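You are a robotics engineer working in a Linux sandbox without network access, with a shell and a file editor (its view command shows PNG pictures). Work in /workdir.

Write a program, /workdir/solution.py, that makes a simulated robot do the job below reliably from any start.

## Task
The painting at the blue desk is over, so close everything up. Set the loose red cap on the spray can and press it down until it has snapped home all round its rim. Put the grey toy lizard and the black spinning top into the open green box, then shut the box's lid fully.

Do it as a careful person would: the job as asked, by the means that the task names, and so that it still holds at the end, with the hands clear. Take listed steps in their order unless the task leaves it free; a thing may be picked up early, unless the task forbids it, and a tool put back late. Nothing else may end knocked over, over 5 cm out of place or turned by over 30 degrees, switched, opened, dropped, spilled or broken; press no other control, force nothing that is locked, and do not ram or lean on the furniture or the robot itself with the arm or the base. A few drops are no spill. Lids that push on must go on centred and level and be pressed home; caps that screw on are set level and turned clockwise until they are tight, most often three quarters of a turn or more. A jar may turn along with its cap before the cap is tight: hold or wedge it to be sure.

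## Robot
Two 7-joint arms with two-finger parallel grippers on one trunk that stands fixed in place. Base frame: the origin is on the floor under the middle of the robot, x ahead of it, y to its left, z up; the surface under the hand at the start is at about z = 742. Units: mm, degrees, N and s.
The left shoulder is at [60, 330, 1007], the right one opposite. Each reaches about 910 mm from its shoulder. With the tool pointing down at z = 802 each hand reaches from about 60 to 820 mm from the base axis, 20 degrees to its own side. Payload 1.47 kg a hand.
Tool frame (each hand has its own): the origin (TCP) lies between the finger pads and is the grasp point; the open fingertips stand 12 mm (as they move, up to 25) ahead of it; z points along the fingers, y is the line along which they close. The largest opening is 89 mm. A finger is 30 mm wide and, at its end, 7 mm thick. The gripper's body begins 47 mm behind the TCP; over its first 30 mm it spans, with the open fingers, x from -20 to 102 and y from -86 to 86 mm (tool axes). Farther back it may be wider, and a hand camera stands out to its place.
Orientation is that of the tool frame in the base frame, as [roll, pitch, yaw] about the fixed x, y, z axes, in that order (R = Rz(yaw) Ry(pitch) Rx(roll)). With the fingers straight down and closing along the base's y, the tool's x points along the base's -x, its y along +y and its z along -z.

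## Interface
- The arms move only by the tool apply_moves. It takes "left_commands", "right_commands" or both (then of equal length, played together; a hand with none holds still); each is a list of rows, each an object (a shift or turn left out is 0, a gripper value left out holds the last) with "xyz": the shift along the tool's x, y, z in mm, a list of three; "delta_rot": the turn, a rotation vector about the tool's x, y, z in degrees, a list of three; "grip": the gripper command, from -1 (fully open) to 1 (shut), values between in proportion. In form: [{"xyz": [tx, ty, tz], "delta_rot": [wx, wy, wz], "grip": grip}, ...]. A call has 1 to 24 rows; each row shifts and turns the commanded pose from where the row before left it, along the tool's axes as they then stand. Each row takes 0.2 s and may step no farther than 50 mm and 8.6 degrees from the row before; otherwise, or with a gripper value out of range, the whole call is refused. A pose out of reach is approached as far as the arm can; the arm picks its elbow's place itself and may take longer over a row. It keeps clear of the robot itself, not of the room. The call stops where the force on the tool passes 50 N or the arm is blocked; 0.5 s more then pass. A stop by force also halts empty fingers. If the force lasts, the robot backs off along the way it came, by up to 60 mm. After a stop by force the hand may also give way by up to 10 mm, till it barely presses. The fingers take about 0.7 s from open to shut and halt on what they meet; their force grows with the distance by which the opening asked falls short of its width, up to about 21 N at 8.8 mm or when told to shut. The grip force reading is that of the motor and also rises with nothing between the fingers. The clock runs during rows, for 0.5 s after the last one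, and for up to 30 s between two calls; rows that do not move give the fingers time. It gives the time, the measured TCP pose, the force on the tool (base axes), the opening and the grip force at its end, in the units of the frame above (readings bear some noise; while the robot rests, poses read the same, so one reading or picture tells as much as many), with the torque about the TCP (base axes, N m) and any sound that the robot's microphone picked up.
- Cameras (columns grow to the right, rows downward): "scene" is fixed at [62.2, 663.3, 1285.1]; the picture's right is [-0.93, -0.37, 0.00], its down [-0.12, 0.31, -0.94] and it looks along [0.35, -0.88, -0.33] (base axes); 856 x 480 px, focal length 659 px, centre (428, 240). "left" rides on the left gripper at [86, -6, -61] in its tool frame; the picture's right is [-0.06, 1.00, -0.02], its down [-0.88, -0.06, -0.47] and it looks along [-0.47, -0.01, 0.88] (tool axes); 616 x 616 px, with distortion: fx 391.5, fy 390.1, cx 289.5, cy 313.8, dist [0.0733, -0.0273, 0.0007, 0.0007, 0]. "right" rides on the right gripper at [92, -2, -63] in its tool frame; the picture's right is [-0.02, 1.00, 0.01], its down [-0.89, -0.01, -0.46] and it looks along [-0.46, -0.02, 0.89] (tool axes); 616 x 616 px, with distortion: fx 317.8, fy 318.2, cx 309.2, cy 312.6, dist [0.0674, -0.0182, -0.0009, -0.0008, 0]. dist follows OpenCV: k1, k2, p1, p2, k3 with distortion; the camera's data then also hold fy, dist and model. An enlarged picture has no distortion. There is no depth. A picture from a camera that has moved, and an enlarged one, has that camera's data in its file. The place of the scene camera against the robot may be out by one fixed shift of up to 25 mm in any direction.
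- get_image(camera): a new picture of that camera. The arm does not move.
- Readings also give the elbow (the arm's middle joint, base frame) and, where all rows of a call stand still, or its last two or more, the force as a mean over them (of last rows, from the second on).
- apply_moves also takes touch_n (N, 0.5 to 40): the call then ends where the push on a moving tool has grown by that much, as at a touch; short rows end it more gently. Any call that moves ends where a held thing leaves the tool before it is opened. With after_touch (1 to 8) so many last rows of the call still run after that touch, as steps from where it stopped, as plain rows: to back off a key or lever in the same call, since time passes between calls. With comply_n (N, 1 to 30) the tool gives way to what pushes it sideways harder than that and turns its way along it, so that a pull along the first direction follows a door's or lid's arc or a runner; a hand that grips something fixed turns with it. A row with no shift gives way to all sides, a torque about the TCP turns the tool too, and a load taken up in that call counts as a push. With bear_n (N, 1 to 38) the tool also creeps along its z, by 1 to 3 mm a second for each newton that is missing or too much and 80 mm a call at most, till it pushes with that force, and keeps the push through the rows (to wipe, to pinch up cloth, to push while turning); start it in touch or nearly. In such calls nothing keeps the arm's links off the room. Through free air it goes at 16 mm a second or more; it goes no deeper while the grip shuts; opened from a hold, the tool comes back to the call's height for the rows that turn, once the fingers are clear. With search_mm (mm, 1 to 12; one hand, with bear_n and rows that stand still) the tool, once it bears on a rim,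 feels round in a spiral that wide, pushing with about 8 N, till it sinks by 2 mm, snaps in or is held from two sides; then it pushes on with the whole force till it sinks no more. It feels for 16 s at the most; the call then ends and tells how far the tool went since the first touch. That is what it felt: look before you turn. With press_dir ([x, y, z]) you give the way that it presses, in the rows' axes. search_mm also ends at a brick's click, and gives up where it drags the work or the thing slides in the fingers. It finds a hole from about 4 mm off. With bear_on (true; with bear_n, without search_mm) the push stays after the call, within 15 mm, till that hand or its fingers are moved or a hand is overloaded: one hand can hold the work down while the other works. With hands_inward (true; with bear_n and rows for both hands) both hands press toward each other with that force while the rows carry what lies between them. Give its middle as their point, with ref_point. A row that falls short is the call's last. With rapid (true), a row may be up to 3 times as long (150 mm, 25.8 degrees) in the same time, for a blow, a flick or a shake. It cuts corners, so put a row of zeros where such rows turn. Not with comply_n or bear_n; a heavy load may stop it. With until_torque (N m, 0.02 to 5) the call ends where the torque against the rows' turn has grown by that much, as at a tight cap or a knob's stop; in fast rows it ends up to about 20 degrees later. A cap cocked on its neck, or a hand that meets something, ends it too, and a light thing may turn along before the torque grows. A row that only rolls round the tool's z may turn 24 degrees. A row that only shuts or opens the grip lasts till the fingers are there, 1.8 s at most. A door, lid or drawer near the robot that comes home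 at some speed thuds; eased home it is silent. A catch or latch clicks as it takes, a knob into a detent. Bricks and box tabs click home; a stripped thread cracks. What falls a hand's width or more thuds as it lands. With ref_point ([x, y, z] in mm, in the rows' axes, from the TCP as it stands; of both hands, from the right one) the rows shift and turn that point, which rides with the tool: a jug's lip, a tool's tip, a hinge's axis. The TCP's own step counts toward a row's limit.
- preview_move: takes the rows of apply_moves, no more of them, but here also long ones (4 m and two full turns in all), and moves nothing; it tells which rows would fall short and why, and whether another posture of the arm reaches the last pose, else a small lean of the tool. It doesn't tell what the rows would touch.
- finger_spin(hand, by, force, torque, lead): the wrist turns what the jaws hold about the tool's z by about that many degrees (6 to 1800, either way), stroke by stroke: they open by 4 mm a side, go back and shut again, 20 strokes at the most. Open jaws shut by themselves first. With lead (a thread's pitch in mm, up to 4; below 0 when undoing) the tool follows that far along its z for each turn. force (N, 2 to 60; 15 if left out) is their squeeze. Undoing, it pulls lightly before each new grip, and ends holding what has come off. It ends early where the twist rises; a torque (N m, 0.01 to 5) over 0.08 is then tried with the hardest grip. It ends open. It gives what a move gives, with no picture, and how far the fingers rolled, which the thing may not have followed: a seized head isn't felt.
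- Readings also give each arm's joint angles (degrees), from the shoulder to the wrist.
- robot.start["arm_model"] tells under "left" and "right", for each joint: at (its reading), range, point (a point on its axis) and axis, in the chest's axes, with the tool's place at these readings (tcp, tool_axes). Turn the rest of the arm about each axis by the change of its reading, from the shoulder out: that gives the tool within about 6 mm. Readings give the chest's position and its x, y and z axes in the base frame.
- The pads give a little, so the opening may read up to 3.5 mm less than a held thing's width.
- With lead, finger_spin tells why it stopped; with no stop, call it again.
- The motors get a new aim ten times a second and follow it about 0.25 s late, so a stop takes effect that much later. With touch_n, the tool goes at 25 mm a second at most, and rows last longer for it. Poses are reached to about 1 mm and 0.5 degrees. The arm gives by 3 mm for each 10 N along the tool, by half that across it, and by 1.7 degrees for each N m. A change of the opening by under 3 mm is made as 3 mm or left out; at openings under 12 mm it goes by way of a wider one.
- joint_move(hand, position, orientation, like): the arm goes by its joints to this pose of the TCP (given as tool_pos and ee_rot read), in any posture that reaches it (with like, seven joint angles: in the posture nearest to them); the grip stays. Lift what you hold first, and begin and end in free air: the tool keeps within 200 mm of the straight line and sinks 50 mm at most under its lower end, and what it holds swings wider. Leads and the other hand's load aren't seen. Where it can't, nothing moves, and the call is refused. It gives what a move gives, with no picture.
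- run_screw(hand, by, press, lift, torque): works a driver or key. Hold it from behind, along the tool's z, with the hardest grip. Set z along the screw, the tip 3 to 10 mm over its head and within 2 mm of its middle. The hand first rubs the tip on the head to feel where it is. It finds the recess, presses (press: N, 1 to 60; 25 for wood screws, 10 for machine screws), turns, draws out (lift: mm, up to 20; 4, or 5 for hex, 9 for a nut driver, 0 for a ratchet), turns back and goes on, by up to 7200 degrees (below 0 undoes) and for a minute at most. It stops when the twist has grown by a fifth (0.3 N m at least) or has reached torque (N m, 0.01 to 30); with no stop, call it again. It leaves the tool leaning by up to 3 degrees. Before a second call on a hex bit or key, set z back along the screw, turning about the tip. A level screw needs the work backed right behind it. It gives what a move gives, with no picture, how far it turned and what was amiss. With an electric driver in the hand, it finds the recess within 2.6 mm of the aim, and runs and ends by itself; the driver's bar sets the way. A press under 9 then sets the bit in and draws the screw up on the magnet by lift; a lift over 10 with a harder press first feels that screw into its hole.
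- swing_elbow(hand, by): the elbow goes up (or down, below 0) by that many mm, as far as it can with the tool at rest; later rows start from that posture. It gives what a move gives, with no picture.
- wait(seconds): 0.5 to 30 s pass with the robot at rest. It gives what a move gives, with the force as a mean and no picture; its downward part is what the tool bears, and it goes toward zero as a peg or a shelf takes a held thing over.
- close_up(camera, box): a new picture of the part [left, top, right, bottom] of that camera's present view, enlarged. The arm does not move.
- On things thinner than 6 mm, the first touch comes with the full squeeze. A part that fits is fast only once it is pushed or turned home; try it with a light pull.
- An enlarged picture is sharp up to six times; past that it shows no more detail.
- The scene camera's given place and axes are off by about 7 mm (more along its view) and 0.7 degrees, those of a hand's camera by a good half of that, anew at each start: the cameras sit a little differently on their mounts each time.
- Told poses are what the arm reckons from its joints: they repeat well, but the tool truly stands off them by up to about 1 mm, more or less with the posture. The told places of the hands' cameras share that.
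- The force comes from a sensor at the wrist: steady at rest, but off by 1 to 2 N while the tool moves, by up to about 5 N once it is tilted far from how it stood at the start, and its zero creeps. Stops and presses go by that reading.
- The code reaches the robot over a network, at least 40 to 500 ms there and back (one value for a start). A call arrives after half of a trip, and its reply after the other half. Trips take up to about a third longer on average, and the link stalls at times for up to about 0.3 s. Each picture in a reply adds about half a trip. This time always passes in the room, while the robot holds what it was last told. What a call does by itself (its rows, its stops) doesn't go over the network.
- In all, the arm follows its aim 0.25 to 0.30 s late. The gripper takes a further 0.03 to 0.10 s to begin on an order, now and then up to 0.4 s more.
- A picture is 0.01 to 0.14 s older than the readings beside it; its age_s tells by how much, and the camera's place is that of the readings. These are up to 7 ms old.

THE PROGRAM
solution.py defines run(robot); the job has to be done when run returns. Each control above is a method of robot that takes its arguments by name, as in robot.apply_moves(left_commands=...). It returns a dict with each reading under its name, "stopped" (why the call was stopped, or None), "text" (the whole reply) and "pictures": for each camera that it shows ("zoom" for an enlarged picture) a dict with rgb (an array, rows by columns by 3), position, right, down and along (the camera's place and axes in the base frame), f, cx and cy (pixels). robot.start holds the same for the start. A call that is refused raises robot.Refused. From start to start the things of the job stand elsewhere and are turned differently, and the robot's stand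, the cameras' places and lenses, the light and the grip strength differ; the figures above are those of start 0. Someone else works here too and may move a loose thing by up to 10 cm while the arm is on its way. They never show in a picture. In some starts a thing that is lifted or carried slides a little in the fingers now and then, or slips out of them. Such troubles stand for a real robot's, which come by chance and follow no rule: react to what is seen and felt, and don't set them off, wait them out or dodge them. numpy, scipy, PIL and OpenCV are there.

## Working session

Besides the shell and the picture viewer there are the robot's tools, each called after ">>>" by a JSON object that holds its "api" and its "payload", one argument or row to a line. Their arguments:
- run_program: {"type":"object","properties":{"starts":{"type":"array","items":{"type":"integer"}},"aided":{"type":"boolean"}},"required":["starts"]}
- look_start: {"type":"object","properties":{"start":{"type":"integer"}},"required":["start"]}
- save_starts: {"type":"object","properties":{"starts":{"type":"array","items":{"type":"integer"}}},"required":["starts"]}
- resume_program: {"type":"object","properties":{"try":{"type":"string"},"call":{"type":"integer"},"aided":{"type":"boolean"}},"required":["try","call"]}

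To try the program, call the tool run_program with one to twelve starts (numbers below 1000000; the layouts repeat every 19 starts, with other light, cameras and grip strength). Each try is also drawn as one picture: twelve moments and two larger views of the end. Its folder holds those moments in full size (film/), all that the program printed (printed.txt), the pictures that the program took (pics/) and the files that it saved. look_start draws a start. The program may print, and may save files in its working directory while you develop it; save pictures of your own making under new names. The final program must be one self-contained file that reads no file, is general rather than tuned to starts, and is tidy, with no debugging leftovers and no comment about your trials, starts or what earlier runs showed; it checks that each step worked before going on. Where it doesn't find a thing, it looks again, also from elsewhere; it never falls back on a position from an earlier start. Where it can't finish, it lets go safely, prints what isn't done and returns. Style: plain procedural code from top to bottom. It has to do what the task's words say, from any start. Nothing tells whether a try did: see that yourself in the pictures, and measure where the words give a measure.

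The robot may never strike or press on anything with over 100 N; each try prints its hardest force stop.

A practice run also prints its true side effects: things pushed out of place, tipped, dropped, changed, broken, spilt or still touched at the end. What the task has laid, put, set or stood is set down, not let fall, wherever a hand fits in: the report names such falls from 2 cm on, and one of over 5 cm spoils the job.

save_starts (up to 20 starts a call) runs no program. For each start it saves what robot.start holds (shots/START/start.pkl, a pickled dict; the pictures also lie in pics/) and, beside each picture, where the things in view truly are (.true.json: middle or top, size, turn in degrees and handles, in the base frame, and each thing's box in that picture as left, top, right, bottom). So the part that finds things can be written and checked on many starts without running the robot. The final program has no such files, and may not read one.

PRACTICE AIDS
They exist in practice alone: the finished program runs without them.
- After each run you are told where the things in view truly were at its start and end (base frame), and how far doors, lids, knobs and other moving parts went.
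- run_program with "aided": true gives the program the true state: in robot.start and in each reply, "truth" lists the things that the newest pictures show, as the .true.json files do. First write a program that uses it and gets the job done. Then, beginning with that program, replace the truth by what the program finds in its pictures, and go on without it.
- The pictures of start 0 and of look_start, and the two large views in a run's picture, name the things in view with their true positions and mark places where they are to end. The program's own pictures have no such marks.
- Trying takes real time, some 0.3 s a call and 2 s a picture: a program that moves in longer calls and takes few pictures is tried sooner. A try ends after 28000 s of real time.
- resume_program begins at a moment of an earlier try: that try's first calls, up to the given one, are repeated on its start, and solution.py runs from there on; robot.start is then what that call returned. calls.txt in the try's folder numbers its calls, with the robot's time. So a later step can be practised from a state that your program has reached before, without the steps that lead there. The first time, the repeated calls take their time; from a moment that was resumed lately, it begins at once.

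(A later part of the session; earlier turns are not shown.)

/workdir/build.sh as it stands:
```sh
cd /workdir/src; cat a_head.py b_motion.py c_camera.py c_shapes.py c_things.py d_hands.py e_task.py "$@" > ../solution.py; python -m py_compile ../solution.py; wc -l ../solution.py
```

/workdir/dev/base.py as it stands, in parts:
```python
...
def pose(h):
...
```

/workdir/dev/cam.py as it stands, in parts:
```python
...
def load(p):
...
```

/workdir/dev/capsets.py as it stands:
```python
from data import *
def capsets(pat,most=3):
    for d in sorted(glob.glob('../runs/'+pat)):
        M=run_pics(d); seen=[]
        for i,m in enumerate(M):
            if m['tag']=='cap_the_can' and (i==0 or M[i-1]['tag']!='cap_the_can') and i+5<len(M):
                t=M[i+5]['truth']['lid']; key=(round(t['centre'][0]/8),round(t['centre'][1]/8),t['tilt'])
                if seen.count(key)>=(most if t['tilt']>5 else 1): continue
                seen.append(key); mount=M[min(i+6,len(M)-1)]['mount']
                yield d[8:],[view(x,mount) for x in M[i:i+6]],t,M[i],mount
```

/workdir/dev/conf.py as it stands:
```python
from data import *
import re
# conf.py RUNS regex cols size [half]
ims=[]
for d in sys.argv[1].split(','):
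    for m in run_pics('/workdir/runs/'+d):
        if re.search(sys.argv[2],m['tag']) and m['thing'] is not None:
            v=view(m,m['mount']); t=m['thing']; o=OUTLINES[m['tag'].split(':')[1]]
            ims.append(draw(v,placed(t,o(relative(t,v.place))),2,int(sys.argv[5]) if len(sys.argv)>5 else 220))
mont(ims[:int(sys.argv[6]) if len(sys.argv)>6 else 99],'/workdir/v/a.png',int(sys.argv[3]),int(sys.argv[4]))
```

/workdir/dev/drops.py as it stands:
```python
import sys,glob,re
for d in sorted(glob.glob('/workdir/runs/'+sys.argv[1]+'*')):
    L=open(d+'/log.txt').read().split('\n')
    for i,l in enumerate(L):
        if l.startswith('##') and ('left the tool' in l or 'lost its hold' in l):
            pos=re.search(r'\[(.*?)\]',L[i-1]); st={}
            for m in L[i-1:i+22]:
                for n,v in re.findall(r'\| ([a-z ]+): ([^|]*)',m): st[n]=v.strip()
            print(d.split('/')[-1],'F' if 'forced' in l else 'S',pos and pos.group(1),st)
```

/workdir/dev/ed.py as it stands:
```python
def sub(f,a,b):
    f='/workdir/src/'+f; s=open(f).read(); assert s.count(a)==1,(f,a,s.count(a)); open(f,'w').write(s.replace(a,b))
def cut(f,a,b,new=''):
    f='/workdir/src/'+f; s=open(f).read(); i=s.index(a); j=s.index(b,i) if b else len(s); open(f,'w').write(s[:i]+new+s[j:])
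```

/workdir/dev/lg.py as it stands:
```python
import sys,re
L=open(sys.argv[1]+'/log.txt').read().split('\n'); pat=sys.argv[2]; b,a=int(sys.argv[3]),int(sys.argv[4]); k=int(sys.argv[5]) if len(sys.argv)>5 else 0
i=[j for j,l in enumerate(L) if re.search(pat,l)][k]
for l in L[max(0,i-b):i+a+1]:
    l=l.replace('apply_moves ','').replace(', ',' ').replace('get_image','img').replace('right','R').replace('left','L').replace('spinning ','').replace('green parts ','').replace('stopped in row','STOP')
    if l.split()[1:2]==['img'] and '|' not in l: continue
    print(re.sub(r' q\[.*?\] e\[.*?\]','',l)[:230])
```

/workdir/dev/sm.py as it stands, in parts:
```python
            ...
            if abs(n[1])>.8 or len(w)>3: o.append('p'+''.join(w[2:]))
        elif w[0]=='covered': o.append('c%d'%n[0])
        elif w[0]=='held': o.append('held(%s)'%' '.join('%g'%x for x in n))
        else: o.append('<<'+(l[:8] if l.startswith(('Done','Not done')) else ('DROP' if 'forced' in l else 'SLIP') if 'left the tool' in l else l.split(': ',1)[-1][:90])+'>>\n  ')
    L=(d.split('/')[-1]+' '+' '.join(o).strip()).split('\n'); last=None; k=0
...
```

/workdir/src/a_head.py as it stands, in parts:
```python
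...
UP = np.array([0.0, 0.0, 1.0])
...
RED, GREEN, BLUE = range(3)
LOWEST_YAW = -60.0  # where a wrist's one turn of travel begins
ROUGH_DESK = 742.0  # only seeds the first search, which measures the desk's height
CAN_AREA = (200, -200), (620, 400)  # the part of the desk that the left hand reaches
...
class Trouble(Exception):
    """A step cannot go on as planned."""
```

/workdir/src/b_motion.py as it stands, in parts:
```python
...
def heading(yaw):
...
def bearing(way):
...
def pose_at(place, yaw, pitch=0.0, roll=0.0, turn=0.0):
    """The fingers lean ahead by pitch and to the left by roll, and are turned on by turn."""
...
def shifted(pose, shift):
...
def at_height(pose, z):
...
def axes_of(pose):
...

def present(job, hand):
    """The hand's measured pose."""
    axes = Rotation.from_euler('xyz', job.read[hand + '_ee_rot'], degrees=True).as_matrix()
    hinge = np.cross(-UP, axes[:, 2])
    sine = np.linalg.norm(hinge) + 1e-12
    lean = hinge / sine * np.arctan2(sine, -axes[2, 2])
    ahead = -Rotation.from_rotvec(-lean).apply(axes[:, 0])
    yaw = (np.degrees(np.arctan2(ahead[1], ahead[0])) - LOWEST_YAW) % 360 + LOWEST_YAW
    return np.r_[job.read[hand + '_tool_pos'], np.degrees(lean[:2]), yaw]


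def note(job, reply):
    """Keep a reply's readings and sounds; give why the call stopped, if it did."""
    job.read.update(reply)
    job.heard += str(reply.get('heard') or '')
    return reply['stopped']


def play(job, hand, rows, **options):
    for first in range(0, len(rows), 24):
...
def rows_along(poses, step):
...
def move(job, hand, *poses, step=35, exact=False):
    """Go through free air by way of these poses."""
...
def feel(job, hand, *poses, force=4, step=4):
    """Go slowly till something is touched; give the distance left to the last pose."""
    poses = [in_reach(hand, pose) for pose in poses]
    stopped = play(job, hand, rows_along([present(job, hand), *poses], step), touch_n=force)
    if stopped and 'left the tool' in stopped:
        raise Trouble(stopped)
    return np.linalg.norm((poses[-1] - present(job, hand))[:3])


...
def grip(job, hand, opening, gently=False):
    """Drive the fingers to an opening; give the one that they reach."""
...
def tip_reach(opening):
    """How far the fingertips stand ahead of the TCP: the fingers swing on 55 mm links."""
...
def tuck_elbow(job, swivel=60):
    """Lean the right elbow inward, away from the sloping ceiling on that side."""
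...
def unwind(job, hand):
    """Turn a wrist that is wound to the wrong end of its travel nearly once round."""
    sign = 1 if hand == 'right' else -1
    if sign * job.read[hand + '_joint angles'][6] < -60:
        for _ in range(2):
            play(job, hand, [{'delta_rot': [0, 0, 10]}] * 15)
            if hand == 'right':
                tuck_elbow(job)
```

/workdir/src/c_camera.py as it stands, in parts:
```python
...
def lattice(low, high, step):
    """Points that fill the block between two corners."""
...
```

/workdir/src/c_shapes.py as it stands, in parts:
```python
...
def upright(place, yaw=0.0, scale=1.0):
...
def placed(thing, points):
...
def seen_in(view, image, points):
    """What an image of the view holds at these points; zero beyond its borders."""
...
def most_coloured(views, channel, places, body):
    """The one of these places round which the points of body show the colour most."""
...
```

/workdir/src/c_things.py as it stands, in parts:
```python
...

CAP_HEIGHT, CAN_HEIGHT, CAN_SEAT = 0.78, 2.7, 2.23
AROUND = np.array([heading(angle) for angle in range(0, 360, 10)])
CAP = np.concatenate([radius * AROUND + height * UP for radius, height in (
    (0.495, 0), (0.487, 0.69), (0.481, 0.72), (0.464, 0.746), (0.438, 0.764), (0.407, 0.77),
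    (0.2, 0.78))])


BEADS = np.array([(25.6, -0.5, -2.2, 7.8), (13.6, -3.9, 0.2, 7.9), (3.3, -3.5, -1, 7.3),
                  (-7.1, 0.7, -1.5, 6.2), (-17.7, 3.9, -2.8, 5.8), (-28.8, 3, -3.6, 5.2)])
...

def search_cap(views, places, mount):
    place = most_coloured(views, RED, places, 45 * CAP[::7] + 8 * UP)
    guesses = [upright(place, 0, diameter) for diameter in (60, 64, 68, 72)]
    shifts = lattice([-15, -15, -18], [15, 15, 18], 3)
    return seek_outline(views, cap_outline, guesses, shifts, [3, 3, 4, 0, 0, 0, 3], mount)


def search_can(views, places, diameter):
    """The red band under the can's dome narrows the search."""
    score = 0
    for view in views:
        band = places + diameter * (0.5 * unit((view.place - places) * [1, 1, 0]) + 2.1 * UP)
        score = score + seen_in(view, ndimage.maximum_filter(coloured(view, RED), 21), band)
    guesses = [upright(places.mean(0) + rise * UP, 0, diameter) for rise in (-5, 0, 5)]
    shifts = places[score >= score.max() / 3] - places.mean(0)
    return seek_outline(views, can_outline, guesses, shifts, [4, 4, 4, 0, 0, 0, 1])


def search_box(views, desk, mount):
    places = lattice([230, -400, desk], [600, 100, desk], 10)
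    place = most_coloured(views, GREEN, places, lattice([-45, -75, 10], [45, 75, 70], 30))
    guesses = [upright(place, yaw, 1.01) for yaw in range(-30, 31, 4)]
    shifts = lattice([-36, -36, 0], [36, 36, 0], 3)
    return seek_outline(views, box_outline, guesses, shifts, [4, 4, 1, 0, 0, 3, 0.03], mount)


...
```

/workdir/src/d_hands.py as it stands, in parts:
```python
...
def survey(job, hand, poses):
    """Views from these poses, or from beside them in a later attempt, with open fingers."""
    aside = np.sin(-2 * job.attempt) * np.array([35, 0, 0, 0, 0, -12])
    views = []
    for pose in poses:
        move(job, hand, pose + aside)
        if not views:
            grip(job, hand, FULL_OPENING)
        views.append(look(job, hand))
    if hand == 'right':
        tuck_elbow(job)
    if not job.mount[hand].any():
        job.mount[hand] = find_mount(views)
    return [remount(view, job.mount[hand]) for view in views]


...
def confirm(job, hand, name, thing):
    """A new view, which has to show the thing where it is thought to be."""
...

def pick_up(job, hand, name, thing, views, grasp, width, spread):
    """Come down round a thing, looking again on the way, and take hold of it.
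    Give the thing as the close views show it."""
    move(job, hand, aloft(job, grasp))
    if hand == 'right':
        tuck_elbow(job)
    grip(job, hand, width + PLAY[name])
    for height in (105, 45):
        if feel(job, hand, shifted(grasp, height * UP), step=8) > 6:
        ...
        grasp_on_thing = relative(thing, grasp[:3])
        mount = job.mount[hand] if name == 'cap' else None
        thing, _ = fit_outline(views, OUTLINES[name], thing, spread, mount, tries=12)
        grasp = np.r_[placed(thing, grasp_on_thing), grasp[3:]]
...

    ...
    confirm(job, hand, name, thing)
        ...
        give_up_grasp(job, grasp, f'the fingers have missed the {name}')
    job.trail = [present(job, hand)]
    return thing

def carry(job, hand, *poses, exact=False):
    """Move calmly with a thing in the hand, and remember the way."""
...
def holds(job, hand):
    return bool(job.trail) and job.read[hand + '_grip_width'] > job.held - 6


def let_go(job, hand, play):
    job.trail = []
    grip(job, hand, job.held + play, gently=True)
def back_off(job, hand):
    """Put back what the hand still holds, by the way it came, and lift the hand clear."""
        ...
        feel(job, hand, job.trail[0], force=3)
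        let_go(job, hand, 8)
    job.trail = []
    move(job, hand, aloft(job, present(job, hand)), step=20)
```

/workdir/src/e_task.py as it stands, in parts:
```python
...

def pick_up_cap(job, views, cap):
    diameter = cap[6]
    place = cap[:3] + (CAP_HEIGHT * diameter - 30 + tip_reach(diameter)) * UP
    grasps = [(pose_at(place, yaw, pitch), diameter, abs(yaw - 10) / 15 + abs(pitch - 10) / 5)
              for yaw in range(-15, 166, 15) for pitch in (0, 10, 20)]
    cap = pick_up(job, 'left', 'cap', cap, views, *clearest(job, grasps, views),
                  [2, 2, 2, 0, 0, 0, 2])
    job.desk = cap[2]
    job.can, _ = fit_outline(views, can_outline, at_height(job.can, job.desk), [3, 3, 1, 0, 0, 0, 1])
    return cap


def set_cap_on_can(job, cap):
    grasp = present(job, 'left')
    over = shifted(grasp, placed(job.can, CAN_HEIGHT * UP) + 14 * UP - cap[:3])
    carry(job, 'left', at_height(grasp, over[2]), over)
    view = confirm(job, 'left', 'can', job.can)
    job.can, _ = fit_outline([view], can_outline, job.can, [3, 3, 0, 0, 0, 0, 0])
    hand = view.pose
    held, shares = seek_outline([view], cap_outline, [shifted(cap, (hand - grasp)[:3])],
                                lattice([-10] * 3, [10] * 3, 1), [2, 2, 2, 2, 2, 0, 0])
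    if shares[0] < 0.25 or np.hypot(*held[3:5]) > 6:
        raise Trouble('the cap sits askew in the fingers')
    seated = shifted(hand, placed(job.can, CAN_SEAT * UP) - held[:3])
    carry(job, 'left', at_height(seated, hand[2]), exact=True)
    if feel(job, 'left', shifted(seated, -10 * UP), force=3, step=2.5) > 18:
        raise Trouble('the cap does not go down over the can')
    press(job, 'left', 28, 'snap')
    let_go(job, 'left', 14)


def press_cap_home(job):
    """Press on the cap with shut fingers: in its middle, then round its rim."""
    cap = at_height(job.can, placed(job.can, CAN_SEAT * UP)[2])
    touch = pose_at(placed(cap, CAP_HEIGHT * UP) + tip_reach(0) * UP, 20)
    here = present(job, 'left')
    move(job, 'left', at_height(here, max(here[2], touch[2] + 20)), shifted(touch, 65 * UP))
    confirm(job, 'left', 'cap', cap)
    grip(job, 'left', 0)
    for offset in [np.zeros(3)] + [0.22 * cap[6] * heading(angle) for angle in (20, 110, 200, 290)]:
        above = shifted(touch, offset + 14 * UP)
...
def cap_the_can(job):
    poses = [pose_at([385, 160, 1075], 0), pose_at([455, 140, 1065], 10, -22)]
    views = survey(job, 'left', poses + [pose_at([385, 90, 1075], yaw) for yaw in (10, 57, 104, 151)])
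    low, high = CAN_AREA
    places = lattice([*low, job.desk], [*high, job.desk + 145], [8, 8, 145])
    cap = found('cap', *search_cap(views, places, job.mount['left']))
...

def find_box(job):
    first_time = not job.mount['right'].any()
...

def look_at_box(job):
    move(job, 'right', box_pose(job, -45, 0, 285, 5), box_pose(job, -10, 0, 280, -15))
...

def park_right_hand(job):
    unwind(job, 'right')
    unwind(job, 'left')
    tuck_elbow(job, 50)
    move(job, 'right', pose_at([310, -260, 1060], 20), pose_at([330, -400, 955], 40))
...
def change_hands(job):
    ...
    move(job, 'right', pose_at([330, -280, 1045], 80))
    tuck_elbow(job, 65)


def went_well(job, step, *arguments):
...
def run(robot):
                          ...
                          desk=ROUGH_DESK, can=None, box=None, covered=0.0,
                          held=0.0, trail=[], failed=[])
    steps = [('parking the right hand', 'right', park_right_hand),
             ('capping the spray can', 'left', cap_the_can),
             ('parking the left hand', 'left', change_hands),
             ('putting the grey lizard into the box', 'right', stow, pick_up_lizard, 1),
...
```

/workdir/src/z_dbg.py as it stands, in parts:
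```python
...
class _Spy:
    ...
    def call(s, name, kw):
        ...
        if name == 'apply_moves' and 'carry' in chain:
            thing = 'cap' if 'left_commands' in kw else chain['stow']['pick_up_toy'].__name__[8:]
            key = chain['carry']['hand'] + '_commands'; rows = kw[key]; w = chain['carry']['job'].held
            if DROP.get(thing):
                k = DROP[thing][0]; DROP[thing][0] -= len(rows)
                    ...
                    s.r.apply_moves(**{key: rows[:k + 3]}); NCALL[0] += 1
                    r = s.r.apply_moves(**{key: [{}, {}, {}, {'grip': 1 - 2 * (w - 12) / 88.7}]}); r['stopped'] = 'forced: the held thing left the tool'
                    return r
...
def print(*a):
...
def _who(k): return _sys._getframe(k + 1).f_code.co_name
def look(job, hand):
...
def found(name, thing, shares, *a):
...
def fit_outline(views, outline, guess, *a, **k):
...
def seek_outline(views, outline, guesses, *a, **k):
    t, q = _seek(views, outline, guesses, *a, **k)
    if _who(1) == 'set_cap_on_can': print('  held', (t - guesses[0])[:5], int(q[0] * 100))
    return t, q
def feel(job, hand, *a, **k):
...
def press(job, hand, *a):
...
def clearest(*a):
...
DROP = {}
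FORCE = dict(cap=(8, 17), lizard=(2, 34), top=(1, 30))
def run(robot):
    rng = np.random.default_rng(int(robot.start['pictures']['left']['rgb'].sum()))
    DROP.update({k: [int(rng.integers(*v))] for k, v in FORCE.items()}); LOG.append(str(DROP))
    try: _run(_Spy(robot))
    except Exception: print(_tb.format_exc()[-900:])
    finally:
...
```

View /workdir/v/a.png

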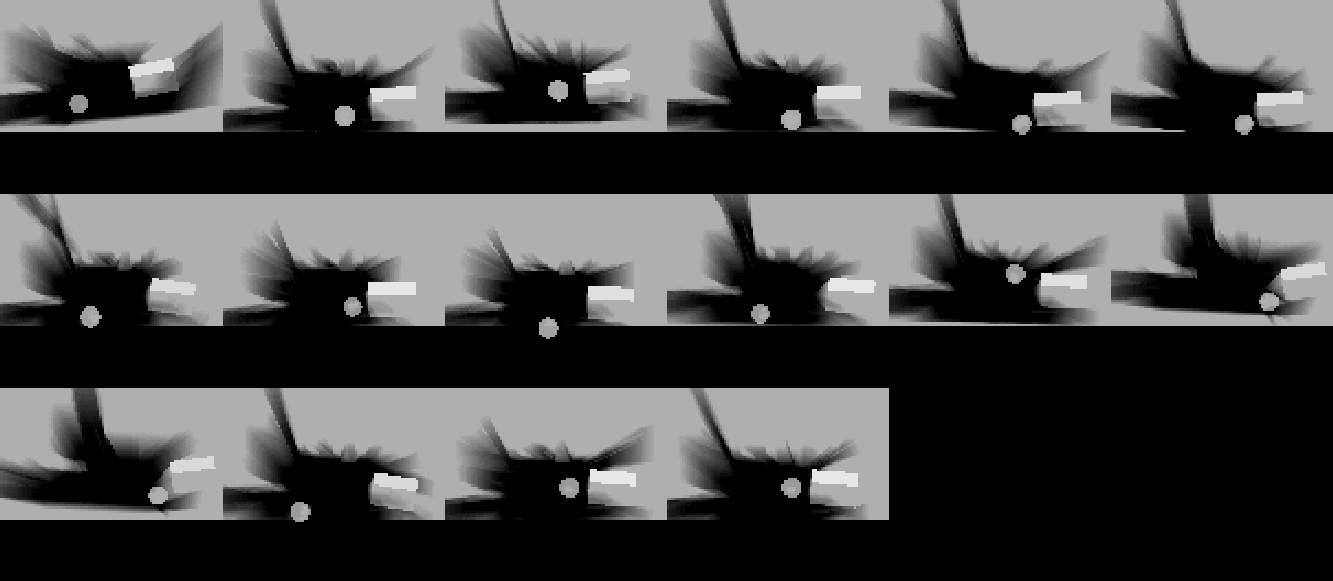

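```bash
cd /workdir/dev; export OMP_NUM_THREADS=1; cp -r ../src src_before_handover; python - <<'E'
from ed import *
cut('b_motion.py','def present(','def note(','''def pose_of(place, axes):
    hinge = np.cross(-UP, axes[:, 2])
    sine = np.linalg.norm(hinge) + 1e-12
    lean = hinge / sine * np.arctan2(sine, -axes[2, 2])
    yaw = bearing(-Rotation.from_rotvec(-lean).apply(axes[:, 0]))
    return np.r_[place, np.degrees(lean[:2]), (yaw - LOWEST_YAW) % 360 + LOWEST_YAW]


def lean_of(pose):
    return np.hypot(pose[3], pose[4])


def moved(rider, start, end):
    """Where a pose or a thing ends up that rides along with a move from start to end."""
    turn = axes_of(end) @ axes_of(start).T
    return np.r_[pose_of(end[:3] + turn @ (rider[:3] - start[:3]), turn @ axes_of(rider)), rider[6:]]


def present(job, hand):
    """The hand's measured pose."""
    axes = Rotation.from_euler('xyz', job.read[hand + '_ee_rot'], degrees=True).as_matrix()
    return pose_of(job.read[hand + '_tool_pos'], axes)


''')
sub('c_things.py',"CAP_HEIGHT, CAN_HEIGHT, CAN_SEAT = 0.78, 2.7, 2.23\n","CAP_TOP = 0.39 * UP  # from its middle\nCAN_HEIGHT = 2.7\nCAN_SEAT = 2.62 * UP  # from the can's foot to the middle of its cap\n")
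sub('c_things.py',"    (0.2, 0.78))])\n\n\n","    (0.2, 0.78))]) - CAP_TOP\n")
cut('c_things.py','def search_cap(','def search_can(','''def search_cap(views, desk, mount, fallen):
    """It stands on its rim; once fallen, it may also lie any way up, or hang on the can."""
    low, high = CAN_AREA
    places = lattice([*low, desk + 25], [*high, desk + 170], [8, 8, 145])
    place = most_coloured(views, RED, places, 45 * CAP[::7])
    guesses = [upright(place, 0, diameter) for diameter in (60, 64, 68, 72)]
    if fallen:
        guesses += [np.r_[place, lean * heading(angle)[:2], 0, 65] for lean, apart
                    in ((18, 60), (36, 30), (90, 15)) for angle in range(0, 360, apart)]
    cap, shares = seek_outline(views, cap_outline, guesses, lattice([-15, -15, -18], [15, 15, 18], 3),
                               [3, 3, 4, 6 * fallen, 6 * fallen, 0, 3], None if fallen else mount)
    face = placed(cap, np.r_[0.2 * AROUND, 0.35 * AROUND] + CAP_TOP)
    reds = [seen_in(view, cv2.GaussianBlur(view.rgb[..., RED], (0, 0), 1), face) for view in views]
    if lean_of(cap) < 25 and np.median(np.std(reds, 1) / (np.mean(reds, 1) + 1)) > 0.12:
        cap[3:5] = 180, 0  # that is not its even top but its shaded hollow
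    return cap, shares


''')
sub('c_things.py',"def search_can(views, places, diameter):","def search_can(views, desk, diameter):")
sub('c_things.py',"""narrows the search.\"\"\"
""","""narrows the search.\"\"\"
    places = lattice(*np.c_[CAN_AREA, [desk, desk]], 3)
""")
sub('d_hands.py',"[35, 0, 0, 0, 0, -12]","[35, 60 * (hand == 'left'), 0, 0, 0, -12]")
sub('d_hands.py',"def pick_up(job, hand, name, thing, views, grasp, width, spread):","def pick_up(job, hand, name, thing, views, grasp, width, spread, mount=None):")
sub('d_hands.py',"        mount = job.mount[hand] if name == 'cap' else None\n","")
sub('d_hands.py',"    job.trail = [present(job, hand)]\n","    job.holder, job.trail = hand, [present(job, hand)]\n")
sub('d_hands.py',"bool(job.trail) and","job.holder == hand and")
sub('d_hands.py',"def let_go(job, hand, play):\n    job.trail = []","def let_go(job, hand, play):\n    job.holder = None")
sub('d_hands.py',"        let_go(job, hand, 8)\n    job.trail = []\n","        let_go(job, hand, 8)\n    elif job.holder == hand:\n        job.holder = None\n")
cut('e_task.py','def pick_up_cap(','def press_cap_home','''def pick_up_cap(job, views, cap):
    """Take it across its diameter; if it lies on its side, with the camera at its open end."""
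    diameter, axis = cap[6], -axes_of(cap)[:, 2]
    if abs(axis[2]) > 0.97:
        depth, yaws = 5, range(-15, 166, 15)
    elif axis[2] > 0.5:
        depth, yaws = 9, [(bearing(axis) + 15) % 180 - 15]
    else:
        depth, yaws = 9, [(bearing(axis) + 45) % 360 - 45]
    place = cap[:3] + (tip_reach(diameter) - depth) * UP
    grasps = [(pose_at(place, yaw, pitch), diameter, abs(yaw - 10) / 15 + abs(pitch - 10) / 5)
              for yaw in yaws for pitch in (-10, 0, 10, 20)]
    grasp = clearest(job, grasps, views)
    if job.cap_lifted:
        return pick_up(job, 'left', 'cap', cap, views, *grasp, [2, 2, 2, 3, 3, 0, 1])
    cap = pick_up(job, 'left', 'cap', cap, views, *grasp, [2, 2, 2, 0, 0, 0, 2], job.mount['left'])
    job.cap_lifted, job.desk = True, placed(cap, -CAP_TOP)[2]
    job.can, _ = fit_outline(views, can_outline, at_height(job.can, job.desk), [3, 3, 1, 0, 0, 0, 1])
    return cap


def cap_in_hand(view, cap, grasp):
    """Where a view shows the held cap, which may have slid since it was taken."""
    cap, shares = seek_outline([view], cap_outline, [moved(cap, grasp, view.pose)],
                               lattice([-10] * 3, [10] * 3, 1), [2, 2, 2, 3, 3, 0, 0])
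    if shares[0] < 0.35:
        raise Trouble('the cap is not seen in the fingers')
    return cap


def set_cap_on_can(job, hand, cap):
    grasp = present(job, hand)
    over = moved(grasp, cap, upright(placed(job.can, CAN_HEIGHT * UP + CAP_TOP) + 14 * UP, cap[5]))
    carry(job, hand, at_height(grasp, over[2]), over)
    view = confirm(job, hand, 'can', job.can)
    job.can, _ = fit_outline([view], can_outline, job.can, [3, 3, 0, 0, 0, 0, 0])
    cap = cap_in_hand(view, cap, grasp)
    seated = moved(view.pose, cap, upright(placed(job.can, CAN_SEAT), cap[5]))
    carry(job, hand, at_height(seated, over[2]), exact=True)
    if feel(job, hand, shifted(seated, -10 * UP), force=3, step=2.5) > 18:
        raise Trouble('the cap does not go down over the can')
    press(job, hand, 28, 'snap')
    let_go(job, hand, 14)


def hand_cap_over(job, cap):
    """Turn a fallen cap upright: offer it top first to the right hand, which takes it to the can."""
    grasp = present(job, 'left')
    x, _, z = axes_of(cap)[:, 2] @ axes_of(grasp)
    slant = np.degrees(np.arctan2(x, -z))
    place = [380, 20, job.desk + 340]
    offer = pose_at(place, 90, -90 - slant) if slant < 40 else pose_at(place, 270, 90 - slant)
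    carry(job, 'left', at_height(grasp, job.desk + 280), offer)
    cap = cap_in_hand(look(job, 'left'), cap, grasp)

    take = pose_at(placed(cap, 0.6 * CAP_TOP), 0, roll=90)
    survey(job, 'right', [pose_at([330, -300, 1030], 30), pose_at([360, -200, 1070], 10, roll=45),
                          shifted(take, [0, -130, 0])])
    move(job, 'right', shifted(take, [0, -45, 0]), exact=True)
    if feel(job, 'right', take, force=3, step=3) > 6 or not holds(job, 'left'):
        raise Trouble('the right hand does not get round the cap')
    grip(job, 'right', cap[6] - 12, gently=True)
    let_go(job, 'left', 20)
    job.holder, job.trail = 'right', job.trail[:2]
    move(job, 'left', shifted(offer, [0, 70, 0]), pose_at([330, 380, 1100], 60))
    carry(job, 'right', pose_at(job.can[:3] + 300 * UP, 60), pose_at(job.can[:3] + 260 * UP, 60))
    return moved(cap, take, present(job, 'right'))


''')
sub('e_task.py',"""    cap = at_height(job.can, placed(job.can, CAN_SEAT * UP)[2])
    touch = pose_at(placed(cap, CAP_HEIGHT * UP) + tip_reach(0) * UP, 20)""","""    cap = shifted(job.can, job.can[6] * CAN_SEAT)
    touch = pose_at(placed(cap, CAP_TOP) + tip_reach(0) * UP, 20)""")
cut('e_task.py',"    low, high = CAN_AREA\n","    press_cap_home(job)\n","""    cap = found('cap', *search_cap(views, job.desk, job.mount['left'], fallen=job.cap_lifted))
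    if not job.cap_lifted:
        job.desk = cap[2] - cap[6] * CAP_TOP[2]
    on_can = job.cap_lifted and np.hypot(*(cap - job.can)[:2]) < 40
    if not on_can:
        job.can = found('can', *search_can(views, job.desk, cap[6]))
    if not on_can or lean_of(cap) > 5:
        job.box, _ = search_box(views, job.desk)
        cap = pick_up_cap(job, views, cap)
        if lean_of(cap) < 60:
            set_cap_on_can(job, 'left', cap)
        else:
            try:
                set_cap_on_can(job, 'right', hand_cap_over(job, cap))
            finally:
                if lean_of(present(job, 'right')) > 60 and not holds(job, 'right'):
                    move(job, 'right', shifted(present(job, 'right'), [0, -80, 0]))
                back_off(job, 'right')
                park_right_hand(job)
""")
sub('e_task.py',"    job.cap_lifted, job.desk = True, placed(cap, -CAP_TOP)[2]","    job.cap_lifted, job.desk = True, cap[2] - cap[6] * CAP_TOP[2]")
sub('c_things.py',"def search_box(views, desk, mount):","def search_box(views, desk, mount=None):")
cut('e_task.py',"def find_box(","def look_at_box","""def find_box(job, all_round=False):
    \"\"\"Views from all round also put the turn of the camera's mount right.\"\"\"
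    poses = [pose_at([380, -170, 1055], yaw) for yaw in ((149, 106, 63, 20) if all_round else (50,))]
    poses += [pose_at([380, -240, 1055], 15), pose_at([450, -220, 1045], 20, -22)]
    views = survey(job, 'right', poses)
    job.box = found('box', *search_box(views, job.desk, job.mount['right'] if all_round else None))
    return views


""")
sub('e_task.py',"    tuck_elbow(job, 65)\n","    tuck_elbow(job, 65)\n    find_box(job, all_round=True)\n")
sub('e_task.py',"""def park_right_hand(job):
    unwind(job, 'right')
    unwind(job, 'left')
""","""def get_ready(job):
    unwind(job, 'right')
    unwind(job, 'left')
    park_right_hand(job)


def park_right_hand(job):
""")
sub('e_task.py',"'right', park_right_hand)","'right', get_ready)")
sub('e_task.py',"'parking the left hand', 'left'","'finding the box', 'right'")
sub('e_task.py',"held=0.0, trail=[]","cap_lifted=False, holder=None, held=0.0, trail=[]")
sub('z_dbg.py',"if _who(1) == 'set_cap_on_can': print","if _who(1) == 'cap_in_hand': print")
sub('z_dbg.py',"'cap' if 'left_commands' in kw else","'cap' if 'cap_the_can' in chain else")
E
cat > t_cap.py <<'E'
from capsets import *
for d,V,t,m,mount in capsets(sys.argv[1],2):
    t0=time.time(); c,q=search_cap(V,742,mount.copy(),True); t1=time.time()
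    print(d,t['tilt'],c[:3]-t['centre'],int(lean_of(c)),round(c[6]-t['size'][0],1),np.int32(q*100),round(t1-t0), *( [search_cap(V,742,mount.copy(),False)[0][:4]-np.r_[t['centre'],0]] if t['tilt']==0 else []))
E
python t_cap.py '01[89]*'
```

```text
018_start15 0 [-0.   0.2  0.9] 1 -0.1 [100  82 100  97  95  97] 7 [-0.2  0.1  1.4  0. ]
018_start17 0 [-0.1  0.7 -0. ] 0 0.3 [100  94 100  93  93  83] 7 [-0.2  0.6  0.5  0. ]
018_start18 0 [-0.4  1.2  1.3] 0 -0.4 [100 100 100 100  92  92] 6 [-0.4  1.2  1.3  0. ]
018_start9 0 [-0.8 -0.1  0.5] 0 -0.2 [100 100 100 100  92 100] 6 [-0.8 -0.1  0.5  0. ]
019_start19 0 [-0.4 -0.1  1.5] 1 -0.6 [100 100 100 100 100  92] 7 [-0.5 -0.2  1.9  0. ]
019_start19 0 [ 0.5 -0.4  2.5] 0 -0.7 [100 100 100 100  97  97] 6 [ 0.4 -0.4  2.9  0. ]
019_start20 0 [-0.8 -0.   1. ] 0 -0.5 [100 100 100 100 100 100] 6 [-0.9 -0.1  1.3  0. ]
019_start20 180 [-0.4 -0.1  4.7] 180 -1.0 [100  89 100  97  97 100] 6
019_start20 180 [-0.6 -0.5  3.6] 180 -1.2 [100  97 100 100  95  82] 6
019_start20 180 [-0.2  0.1  4. ] 180 -0.9 [100  92 100 100  95 100] 6
019_start20 180 [ 0.1 -0.2  4. ] 180 -1.2 [100  94 100  97  95  89] 6
019_start21 0 [ 2.9 -0.2  1.6] 1 -0.6 [100 100 100  93  97 100] 7 [ 3.  -0.2  2.   0. ]
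019_start21 36 [ 0.5  1.3 -6. ] 35 0.8 [ 78  55  71 100  92  94] 7
019_start21 36 [-1.1  1.2 -6.3] 36 0.7 [63 18 56 97 88 82] 7
019_start22 0 [-0.  -0.3 -0.1] 0 -0.2 [100 100 100 100  88  95] 7 [-0.2 -0.4  0.2  0. ]
019_start22 180 [ 0.4 -0.3  3.1] 180 -1.4 [100 100  97  93  93  93] 7
019_start22 180 [ 0.8 -0.8  4.2] 180 -1.6 [95 95 95 95 97 97] 7
019_start22 180 [ 0.3 -1.3  4.7] 180 -1.0 [100 100 100  92  78  97] 7
019_start22 180 [ 1.3 -1.4  7.3] 180 -1.7 [100  97 100  87  66  95] 7
019_start22 180 [ 1.2 -0.8  7.9] 180 -1.8 [ 97 100  97  85  66  90] 7
019_start22 180 [-0.3 -0.5  4.4] 180 -1.0 [100 100 100  90  80  97] 7
019_start22 180 [ 0.7 -0.8  7.9] 180 -1.9 [ 95 100  95 100  71  83] 7
```

```bash
cd /workdir/dev; python - <<'E'
from ed import *
sub('c_things.py',"""        cap[3:5] = 180, 0  # that is not its even top but its shaded hollow
""","""        cap[3:5] = 180, 0  # that is not its even top but its shaded hollow
        return fit_outline(views, cap_outline, cap, [3, 3, 4, 0, 0, 0, 2])
""")
sub('z_dbg.py',"            if DROP.get(thing):","            if DROP.get(thing) and (thing != 'cap' or 'set_cap_on_can' in chain and key[0] == 'l'):")
sub('z_dbg.py',"FORCE = dict(cap=(8, 17), lizard=(2, 34), top=(1, 30))","FORCE = dict(cap=[(9, 15)] * 3); ONLY_CAP = True")
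sub('z_dbg.py',"{k: [int(rng.integers(*v))] for k, v in FORCE.items()}","{k: [int(rng.integers(*x)) for x in v] for k, v in FORCE.items()}")
sub('z_dbg.py',"def run(robot):\n","""_change = change_hands
def change_hands(job):
    if ONLY_CAP: raise StopIteration
    _change(job)
def run(robot):
""")
sub('z_dbg.py',"    except Exception:","    except StopIteration: print('Done: cap')\n    except Exception:")
E
cd ..; bash build.sh z_dbg.py
```

```text
1125 ../solution.py
```

>>> {"api": "run_program", "payload": {
  "starts": [22,20],
  "aided": true
}}

```text
start 22: the program ran to its end; ended at 126 s after 81 calls; force stops 0; side effects: none; picture: runs/020_start22/film.png
truly, at the start (base frame, mm): spray can middle [386.0, 51.0, 828.0], turned -16.0 degrees; toy lizard middle [690.0, -372.0, 746.0], turned -81.0 degrees; green parts box inside top [383.0, -106.0, 744.0], turned -94.0 degrees; spinning top middle [653.0, -213.0, 767.0], turned 104.0 degrees; green parts box lid middle [436.0, -110.0, 922.0], turned to 112.0 degrees (shut 0.0, open 112.0); spool feeder lid middle [643.0, 87.0, 933.0], turned to -0.0 degrees (shut 0.0, open 72.0); green parts box middle [380.0, -105.0, 802.0], turned -94.0 degrees; filament spool middle [652.0, 133.0, 863.0], turned 3.0 degrees; filament spool middle [657.0, 45.0, 863.0], turned 3.0 degrees
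truly, at the end (base frame, mm): spray can middle [386.0, 51.0, 828.0], turned -16.0 degrees; toy lizard middle [690.0, -372.0, 746.0], turned -81.0 degrees; green parts box inside top [383.0, -106.0, 744.0], turned -94.0 degrees; spinning top middle [653.0, -213.0, 767.0], turned 104.0 degrees; green parts box lid middle [436.0, -110.0, 922.0], turned to 112.0 degrees (shut 0.0, open 112.0); spool feeder lid middle [643.0, 87.0, 933.0], turned to -0.0 degrees (shut 0.0, open 72.0); model tower middle [523.0, -432.0, 773.0], turned -80.0 degrees; lid middle [440.0, 92.0, 773.0], turned 42.0 degrees; gantry lead middle [462.0, 321.0, 820.0]; filament spool middle [652.0, 133.0, 863.0], turned 3.0 degrees; model tower middle [542.0, -529.0, 773.0], turned 0.0 degrees; black tray middle [553.0, -477.0, 766.0], turned -80.0 degrees; filament spool middle [647.0, 220.0, 863.0], turned -178.0 degrees; model tree middle [575.0, -473.0, 777.0], turned -40.0 degrees; filament spool middle [657.0, 45.0, 863.0], turned 3.0 degrees; green parts box middle [380.0, -105.0, 802.0], turned -94.0 degrees
truly, parts that move: green parts box lid turns from 0 (shut) to 112 (open) degrees: 112 at the start, 112 to 112 on the way, 112 at the end; spool feeder lid turns from 0 (shut) to 72 (open) degrees: -0 at the start, -0 to -0 on the way, -0 at the end; spool feeder dry button slides from 0 (shut) to 3 (open) mm: -0 at the start, -0 to -0 on the way, -0 at the end; open printer preheat button slides from 0 (shut) to 3 (open) mm: -0 at the start, -0 to -0 on the way, -0 at the end

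start 20: the program ran to its end; ended at 484 s after 252 calls; force stops 0; side effects: none; picture: runs/020_start20/film.png
truly, at the start (base frame, mm): spray can middle [358.0, -69.0, 825.0], turned -87.0 degrees; toy lizard middle [711.0, -522.0, 748.0], turned -86.0 degrees; green parts box inside top [433.0, -200.0, 746.0], turned -82.0 degrees; spinning top middle [704.0, -377.0, 769.0], turned 136.0 degrees; green parts box lid middle [482.0, -194.0, 914.0], turned to 112.0 degrees (shut 0.0, open 112.0); lid middle [463.0, 42.0, 766.0], turned -64.0 degrees; spool feeder lid middle [718.0, -64.0, 935.0], turned to -0.0 degrees (shut 0.0, open 72.0); gantry lead middle [568.0, 185.0, 822.0]; green parts box middle [430.0, -200.0, 800.0], turned -82.0 degrees; open printer preheat button middle [442.0, 215.0, 768.0], slid to -0.0 (shut 0.0, open 3.0); filament spool middle [731.0, -20.0, 865.0], turned -3.0 degrees; open printer stop button middle [444.0, 243.0, 768.0], slid to -0.0 (shut 0.0, open 3.0); filament spool middle [736.0, 68.0, 865.0], turned 176.0 degrees; filament spool middle [726.0, -108.0, 865.0], turned -3.0 degrees
truly, at the end (base frame, mm): 
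truly, parts that move: green parts box lid turns from 0 (shut) to 112 (open) degrees: 112 at the start, 111.6 to 112 on the way, 111.6 at the end; spool feeder lid turns from 0 (shut) to 72 (open) degrees: -0 at the start, -0 to -0 on the way, -0 at the end; open printer preheat button slides from 0 (shut) to 3 (open) mm: -0 at the start, -0 to -0 on the way, -0 at the end; open printer stop button slides from 0 (shut) to 3 (open) mm: -0 at the start, -0 to -0 on the way, -0 at the end; spool feeder dry button slides from 0 (shut) to 3 (open) mm: -0 at the start, -0 to -0 on the way, -0 at the end; open printer start button slides from 0 (shut) to 3 (open) mm: -0 at the start, -0 to -0 on the way, -0 at the end; open printer next file button slides from 0 (shut) to 3 (open) mm: -0 at the start, -0 to -0 on the way, -0 at the end; open printer power switch turns from 0 (shut) to 50 (open) degrees: 50 at the start, 50 to 50 on the way, 50 at the end
```

```bash
cd /workdir/dev; python sm.py 020; python drops.py 020
```

```text
020_start20 Fcap100 Fcan79 G(462,41 y0 l10 w60) cap100 cap100 cap98 <<DROP>>
   Fcap95(t180) Fcan88 G(419,-86 y105 l10 w60) f11.3 <<the way down to the cap is blocked>>
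   Fcap81(t180) Fcan31 <<the can is not found>>
   Fcap78(t180) Fcan79 G(419,-86 y60 l10 w60) f15.4 <<the way down to the cap is blocked>>
   Fcap95(t180) Fcan88 G(419,-86 y165 l20 w60) cap97 cap86 f41.9 <<the fingers do not get round the cap>>
   Fcap87(t180) Fcan71 G(419,-81 y105 l10 w60) f16.2 <<the way down to the cap is blocked>>
   Fcap83(t180) Fcan68 G(420,-81 y150 l0 w60) f13.2 <<the way down to the cap is blocked>>
   Fcap95(t180) Fcan86 G(419,-82 y-15 l20 w60) cap19 <<the cap is not where it should be>>
   Fcap80(t180) Fcan77 G(419,-81 y-15 l20 w60) cap21! <<the cap is not where it should be>>
   Fcap95(t180) Fcan37 <<the can is not found>>
   <<Not done>>
020_start22 Fcap100 Fcan86 G(415,155 y30 l0 w64) cap100 cap100 cap98 <<DROP>>
   Fcap79(t89) Fcan86 G(439,90 y312 l20 w64) <<the left hand cannot reach [ 439.   91. 1032.]>>
   <<the left hand cannot reach [ 411.  135. 1075.]>>
   <<the left hand cannot reach [ 412.  136. 1032.]>>
   <<the left hand cannot reach [ 412.  136. 1032.]>>
   <<Not done>>
020_start20 F 383.8, -41.1, 961.3 {}
020_start22 F 405.3, 121.4, 970.2 {'lid': '440 92 773 t90 y42'}
```

```bash
cd /workdir/dev; grep -B2 -m1 "cannot reach" ../runs/020_start22/log.txt | cut -c1-200; python - <<'E'
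import re,glob,numpy as np
from data import *
for h,s in(('left',1),('right',-1)):
    o=[]
    for f in glob.glob('../runs/01[6-9]*/log.txt')+glob.glob('../runs/02*/log.txt'):
        for l in open(f):
            m=re.match(r'\d+ apply_moves '+h+r' t\S+ (\[.*?\]) (\[.*?\]) .* q(\[.*?\])',l)
            if m:
                p,r,q=map(eval,m.groups()); y=pose_of(p,Rotation.from_euler('xyz',r,degrees=True).as_matrix())[5]; o.append((y-s*q[6])%360)
    print(h,np.percentile(o,[0,5,50,95,100]))
E
python lg.py ../runs/020_start20 'do not get round' 3 1; python lg.py ../runs/020_start20 'is blocked' 3 0; python conf.py 020_start20 'pick_up:cap' 4 300 200 4
```

```text
60 apply_moves left t107.0 [438.2, 90.7, 1031.7] [-161.9, 8.5, -161.3] w88.8 F[0.3, 0.2, -0.1] q[-86, -96, 44, 125, 90, 125, 175] e[77, 32, 1009]  
61 apply_moves left t107.8 [438.2, 90.7, 1031.7] [-161.9, 8.5, -161.3] w88.8 F[0.4, -0.1, -0.3] q[-86, -96, 44, 125, 90, 125, 175] e[77, 32, 1009]  
## cap_the_can: the left hand cannot reach [ 439.   91. 1032.]
left [ 89.9 120.7 137.  155.3 222.1]
right [119.9 134.  153.9 179.1 199.3]
134 L t251.7 [419.5 -88.9 822.3] [179.7 20.0 -15.0] w74.4 F[0.3 -3.5 9.9]  
135 L t252.7 [419.3 -88.0 822.2] [179.3 19.9 -15.1] w73.3 F[0.4 0.6 1.8] STOP 2 (L hand): the force  
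##   feel pick_up 41.9
## cap_the_can: the fingers do not get round the cap
136 L t255.6 [419.5 -88.4 1032.4] [179.5 19.9 -15.0] w72.8 F[0.0 -0.5 -0.2]  
59 L t108.1 [419.0 -86.7 1034.1] [-179.9 -9.8 -74.8] w72.8 F[0.0 -0.2 -0.1]  
60 L t114.6 [420.3 -88.5 897.4] [-180.0 -10.0 -75.3] w72.8 F[-0.4 -0.5 1.2] STOP 19 (L hand): the force 
##   feel pick_up 11.3
## cap_the_can: the way down to the cap is blocked
```

View /workdir/v/a.png

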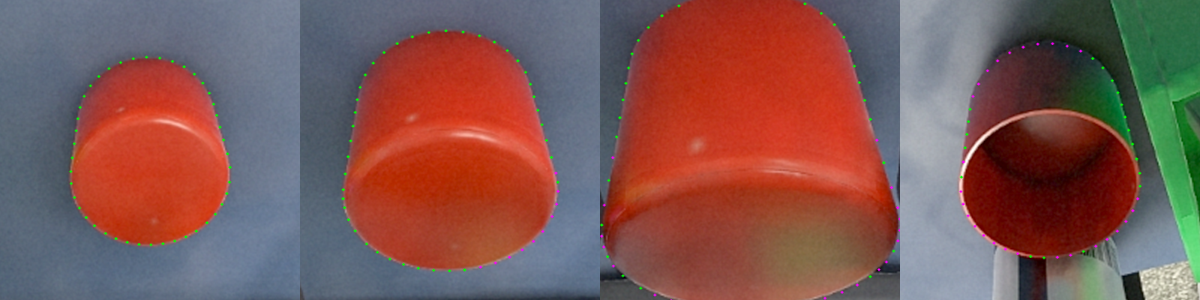

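```bash
cd /workdir/dev; python - <<'E'
from ed import *
sub('a_head.py',"LOWEST_YAW = -60.0  # where a wrist's one turn of travel begins\n","MIDDLE_YAW = 145.0  # a hand's yaw with its wrist in the middle of its one turn of travel\n")
sub('b_motion.py',"def pose_of(place, axes):","def pose_of(place, axes, near_yaw):")
sub('b_motion.py',"(yaw - LOWEST_YAW) % 360 + LOWEST_YAW]","(yaw - near_yaw + 180) % 360 + near_yaw - 180]")
sub('b_motion.py',"""    return np.r_[pose_of(end[:3] + turn @ (rider[:3] - start[:3]), turn @ axes_of(rider)), rider[6:]]""",
"""    place = end[:3] + turn @ (rider[:3] - start[:3])
    return np.r_[pose_of(place, turn @ axes_of(rider), rider[5]), rider[6:]]""")
sub('b_motion.py',"    return pose_of(job.read[hand + '_tool_pos'], axes)","""    wound = job.read[hand + '_joint angles'][6] * (1 if hand == 'left' else -1)
    return pose_of(job.read[hand + '_tool_pos'], axes, MIDDLE_YAW + wound)""")
sub('b_motion.py',"""    sign = 1 if hand == 'right' else -1
    if sign * job.read[hand + '_joint angles'][6] < -60:
""","""    if present(job, hand)[5] > 220:
""")
sub('d_hands.py',"[35, 60 * (hand == 'left'), 0, 0, 0, -12]","[35, 0, 0, 0, 0, -12]")
sub('b_motion.py',"""    job.heard += str(reply.get('heard') or '')
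""","""    job.heard += str(reply.get('heard') or '')
    if 'left the tool' in (reply['stopped'] or ''):
        job.holder = None
        raise Trouble('what was held has slipped from the fingers')
""")
sub('b_motion.py',"""    stopped = play(job, hand, rows_along([present(job, hand), *poses], step), touch_n=force)
    if stopped and 'left the tool' in stopped:
        raise Trouble(stopped)
""","""    play(job, hand, rows_along([present(job, hand), *poses], step), touch_n=force)
""")
cut('e_task.py','def pick_up_cap(','    if job.cap_lifted:\n        return pick_up','''def cap_grasps(cap):
    """Across its diameter: lying on its side, with the camera at its open end. Upside down, it
    may also be pinched by its wall."""
    diameter, axis = cap[6], -axes_of(cap)[:, 2]
    if abs(axis[2]) > 0.97:
        depth, yaws = 5, range(-15, 230, 15)
    elif axis[2] > 0.5:
        depth, yaws = 9, [(bearing(axis) + 15) % 180 - 15]
    else:
        depth, yaws = 9, [np.clip((bearing(axis) + 38) % 360 - 38, -25, 308)]
    spans = [(0, diameter, 0)]
    if axis[2] < -0.97:
        spans += [(side * (diameter / 2 - 3), 5, 20) for side in (-1, 1)]
    return [(pose_at(cap[:3] + aside * heading(yaw + 90) + (tip_reach(width) - depth) * UP, yaw, pitch),
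             width, dislike + abs(yaw - 10) / 15 + abs(pitch - 10) / 5)
            for (aside, width, dislike), yaw, pitch in product(spans, yaws, (-10, 0, 10, 20))]


def pick_up_cap(job, views, cap):
    grasp = clearest(job, cap_grasps(cap), views)
''')
sub('e_task.py',"""    views = survey(job, 'left', poses + [pose_at([385, 90, 1075], yaw) for yaw in (10, 57, 104, 151)])
""","""    poses += [pose_at([385, 90, 1075], yaw) for yaw in (10, 57, 104, 151)]
    toward_can = 0.7 * min(job.can[1] - 90, 40) if job.cap_lifted else 0
    views = survey(job, 'left', [shifted(pose, [0, toward_can, 0]) for pose in poses])
""")
sub('z_dbg.py',"r['stopped'] = 'forced: the held thing left the tool'","r['stopped'] = 'forced: the held thing left the tool'; print('  forced')")
E
sed -i "s/elif w\[0\]=='covered'/elif w[0]=='forced': o.append('forced')\n        elif w[0]=='covered'/; s/('DROP' if 'forced' in l else 'SLIP') if 'left the tool' in l/'SLIP' if 'has slipped' in l/" sm.py; sed -i "s/'left the tool' in l/'has slipped' in l/; s/'F' if 'forced' in l /'F' if 'forced' in L[i-1] /" drops.py
python - <<'E'
from data import *
for s in range(60):
    S=pickle.load(open(f'/workdir/shots/{s}/start.pkl','rb')); job=SimpleNamespace(read=S)
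    for h,g in(('left',-1),('right',1)):
        a=present(job,h)[5]>220; b=g*S[h+'_joint angles'][6]<-60
        if a or b or a!=b: print(s,h,present(job,h)[5].round(),b,end='; ')
E
cd ..; bash build.sh z_dbg.py
```

```text
16 right 360.0 True; 46 right 360.0 True; 1136 ../solution.py
```

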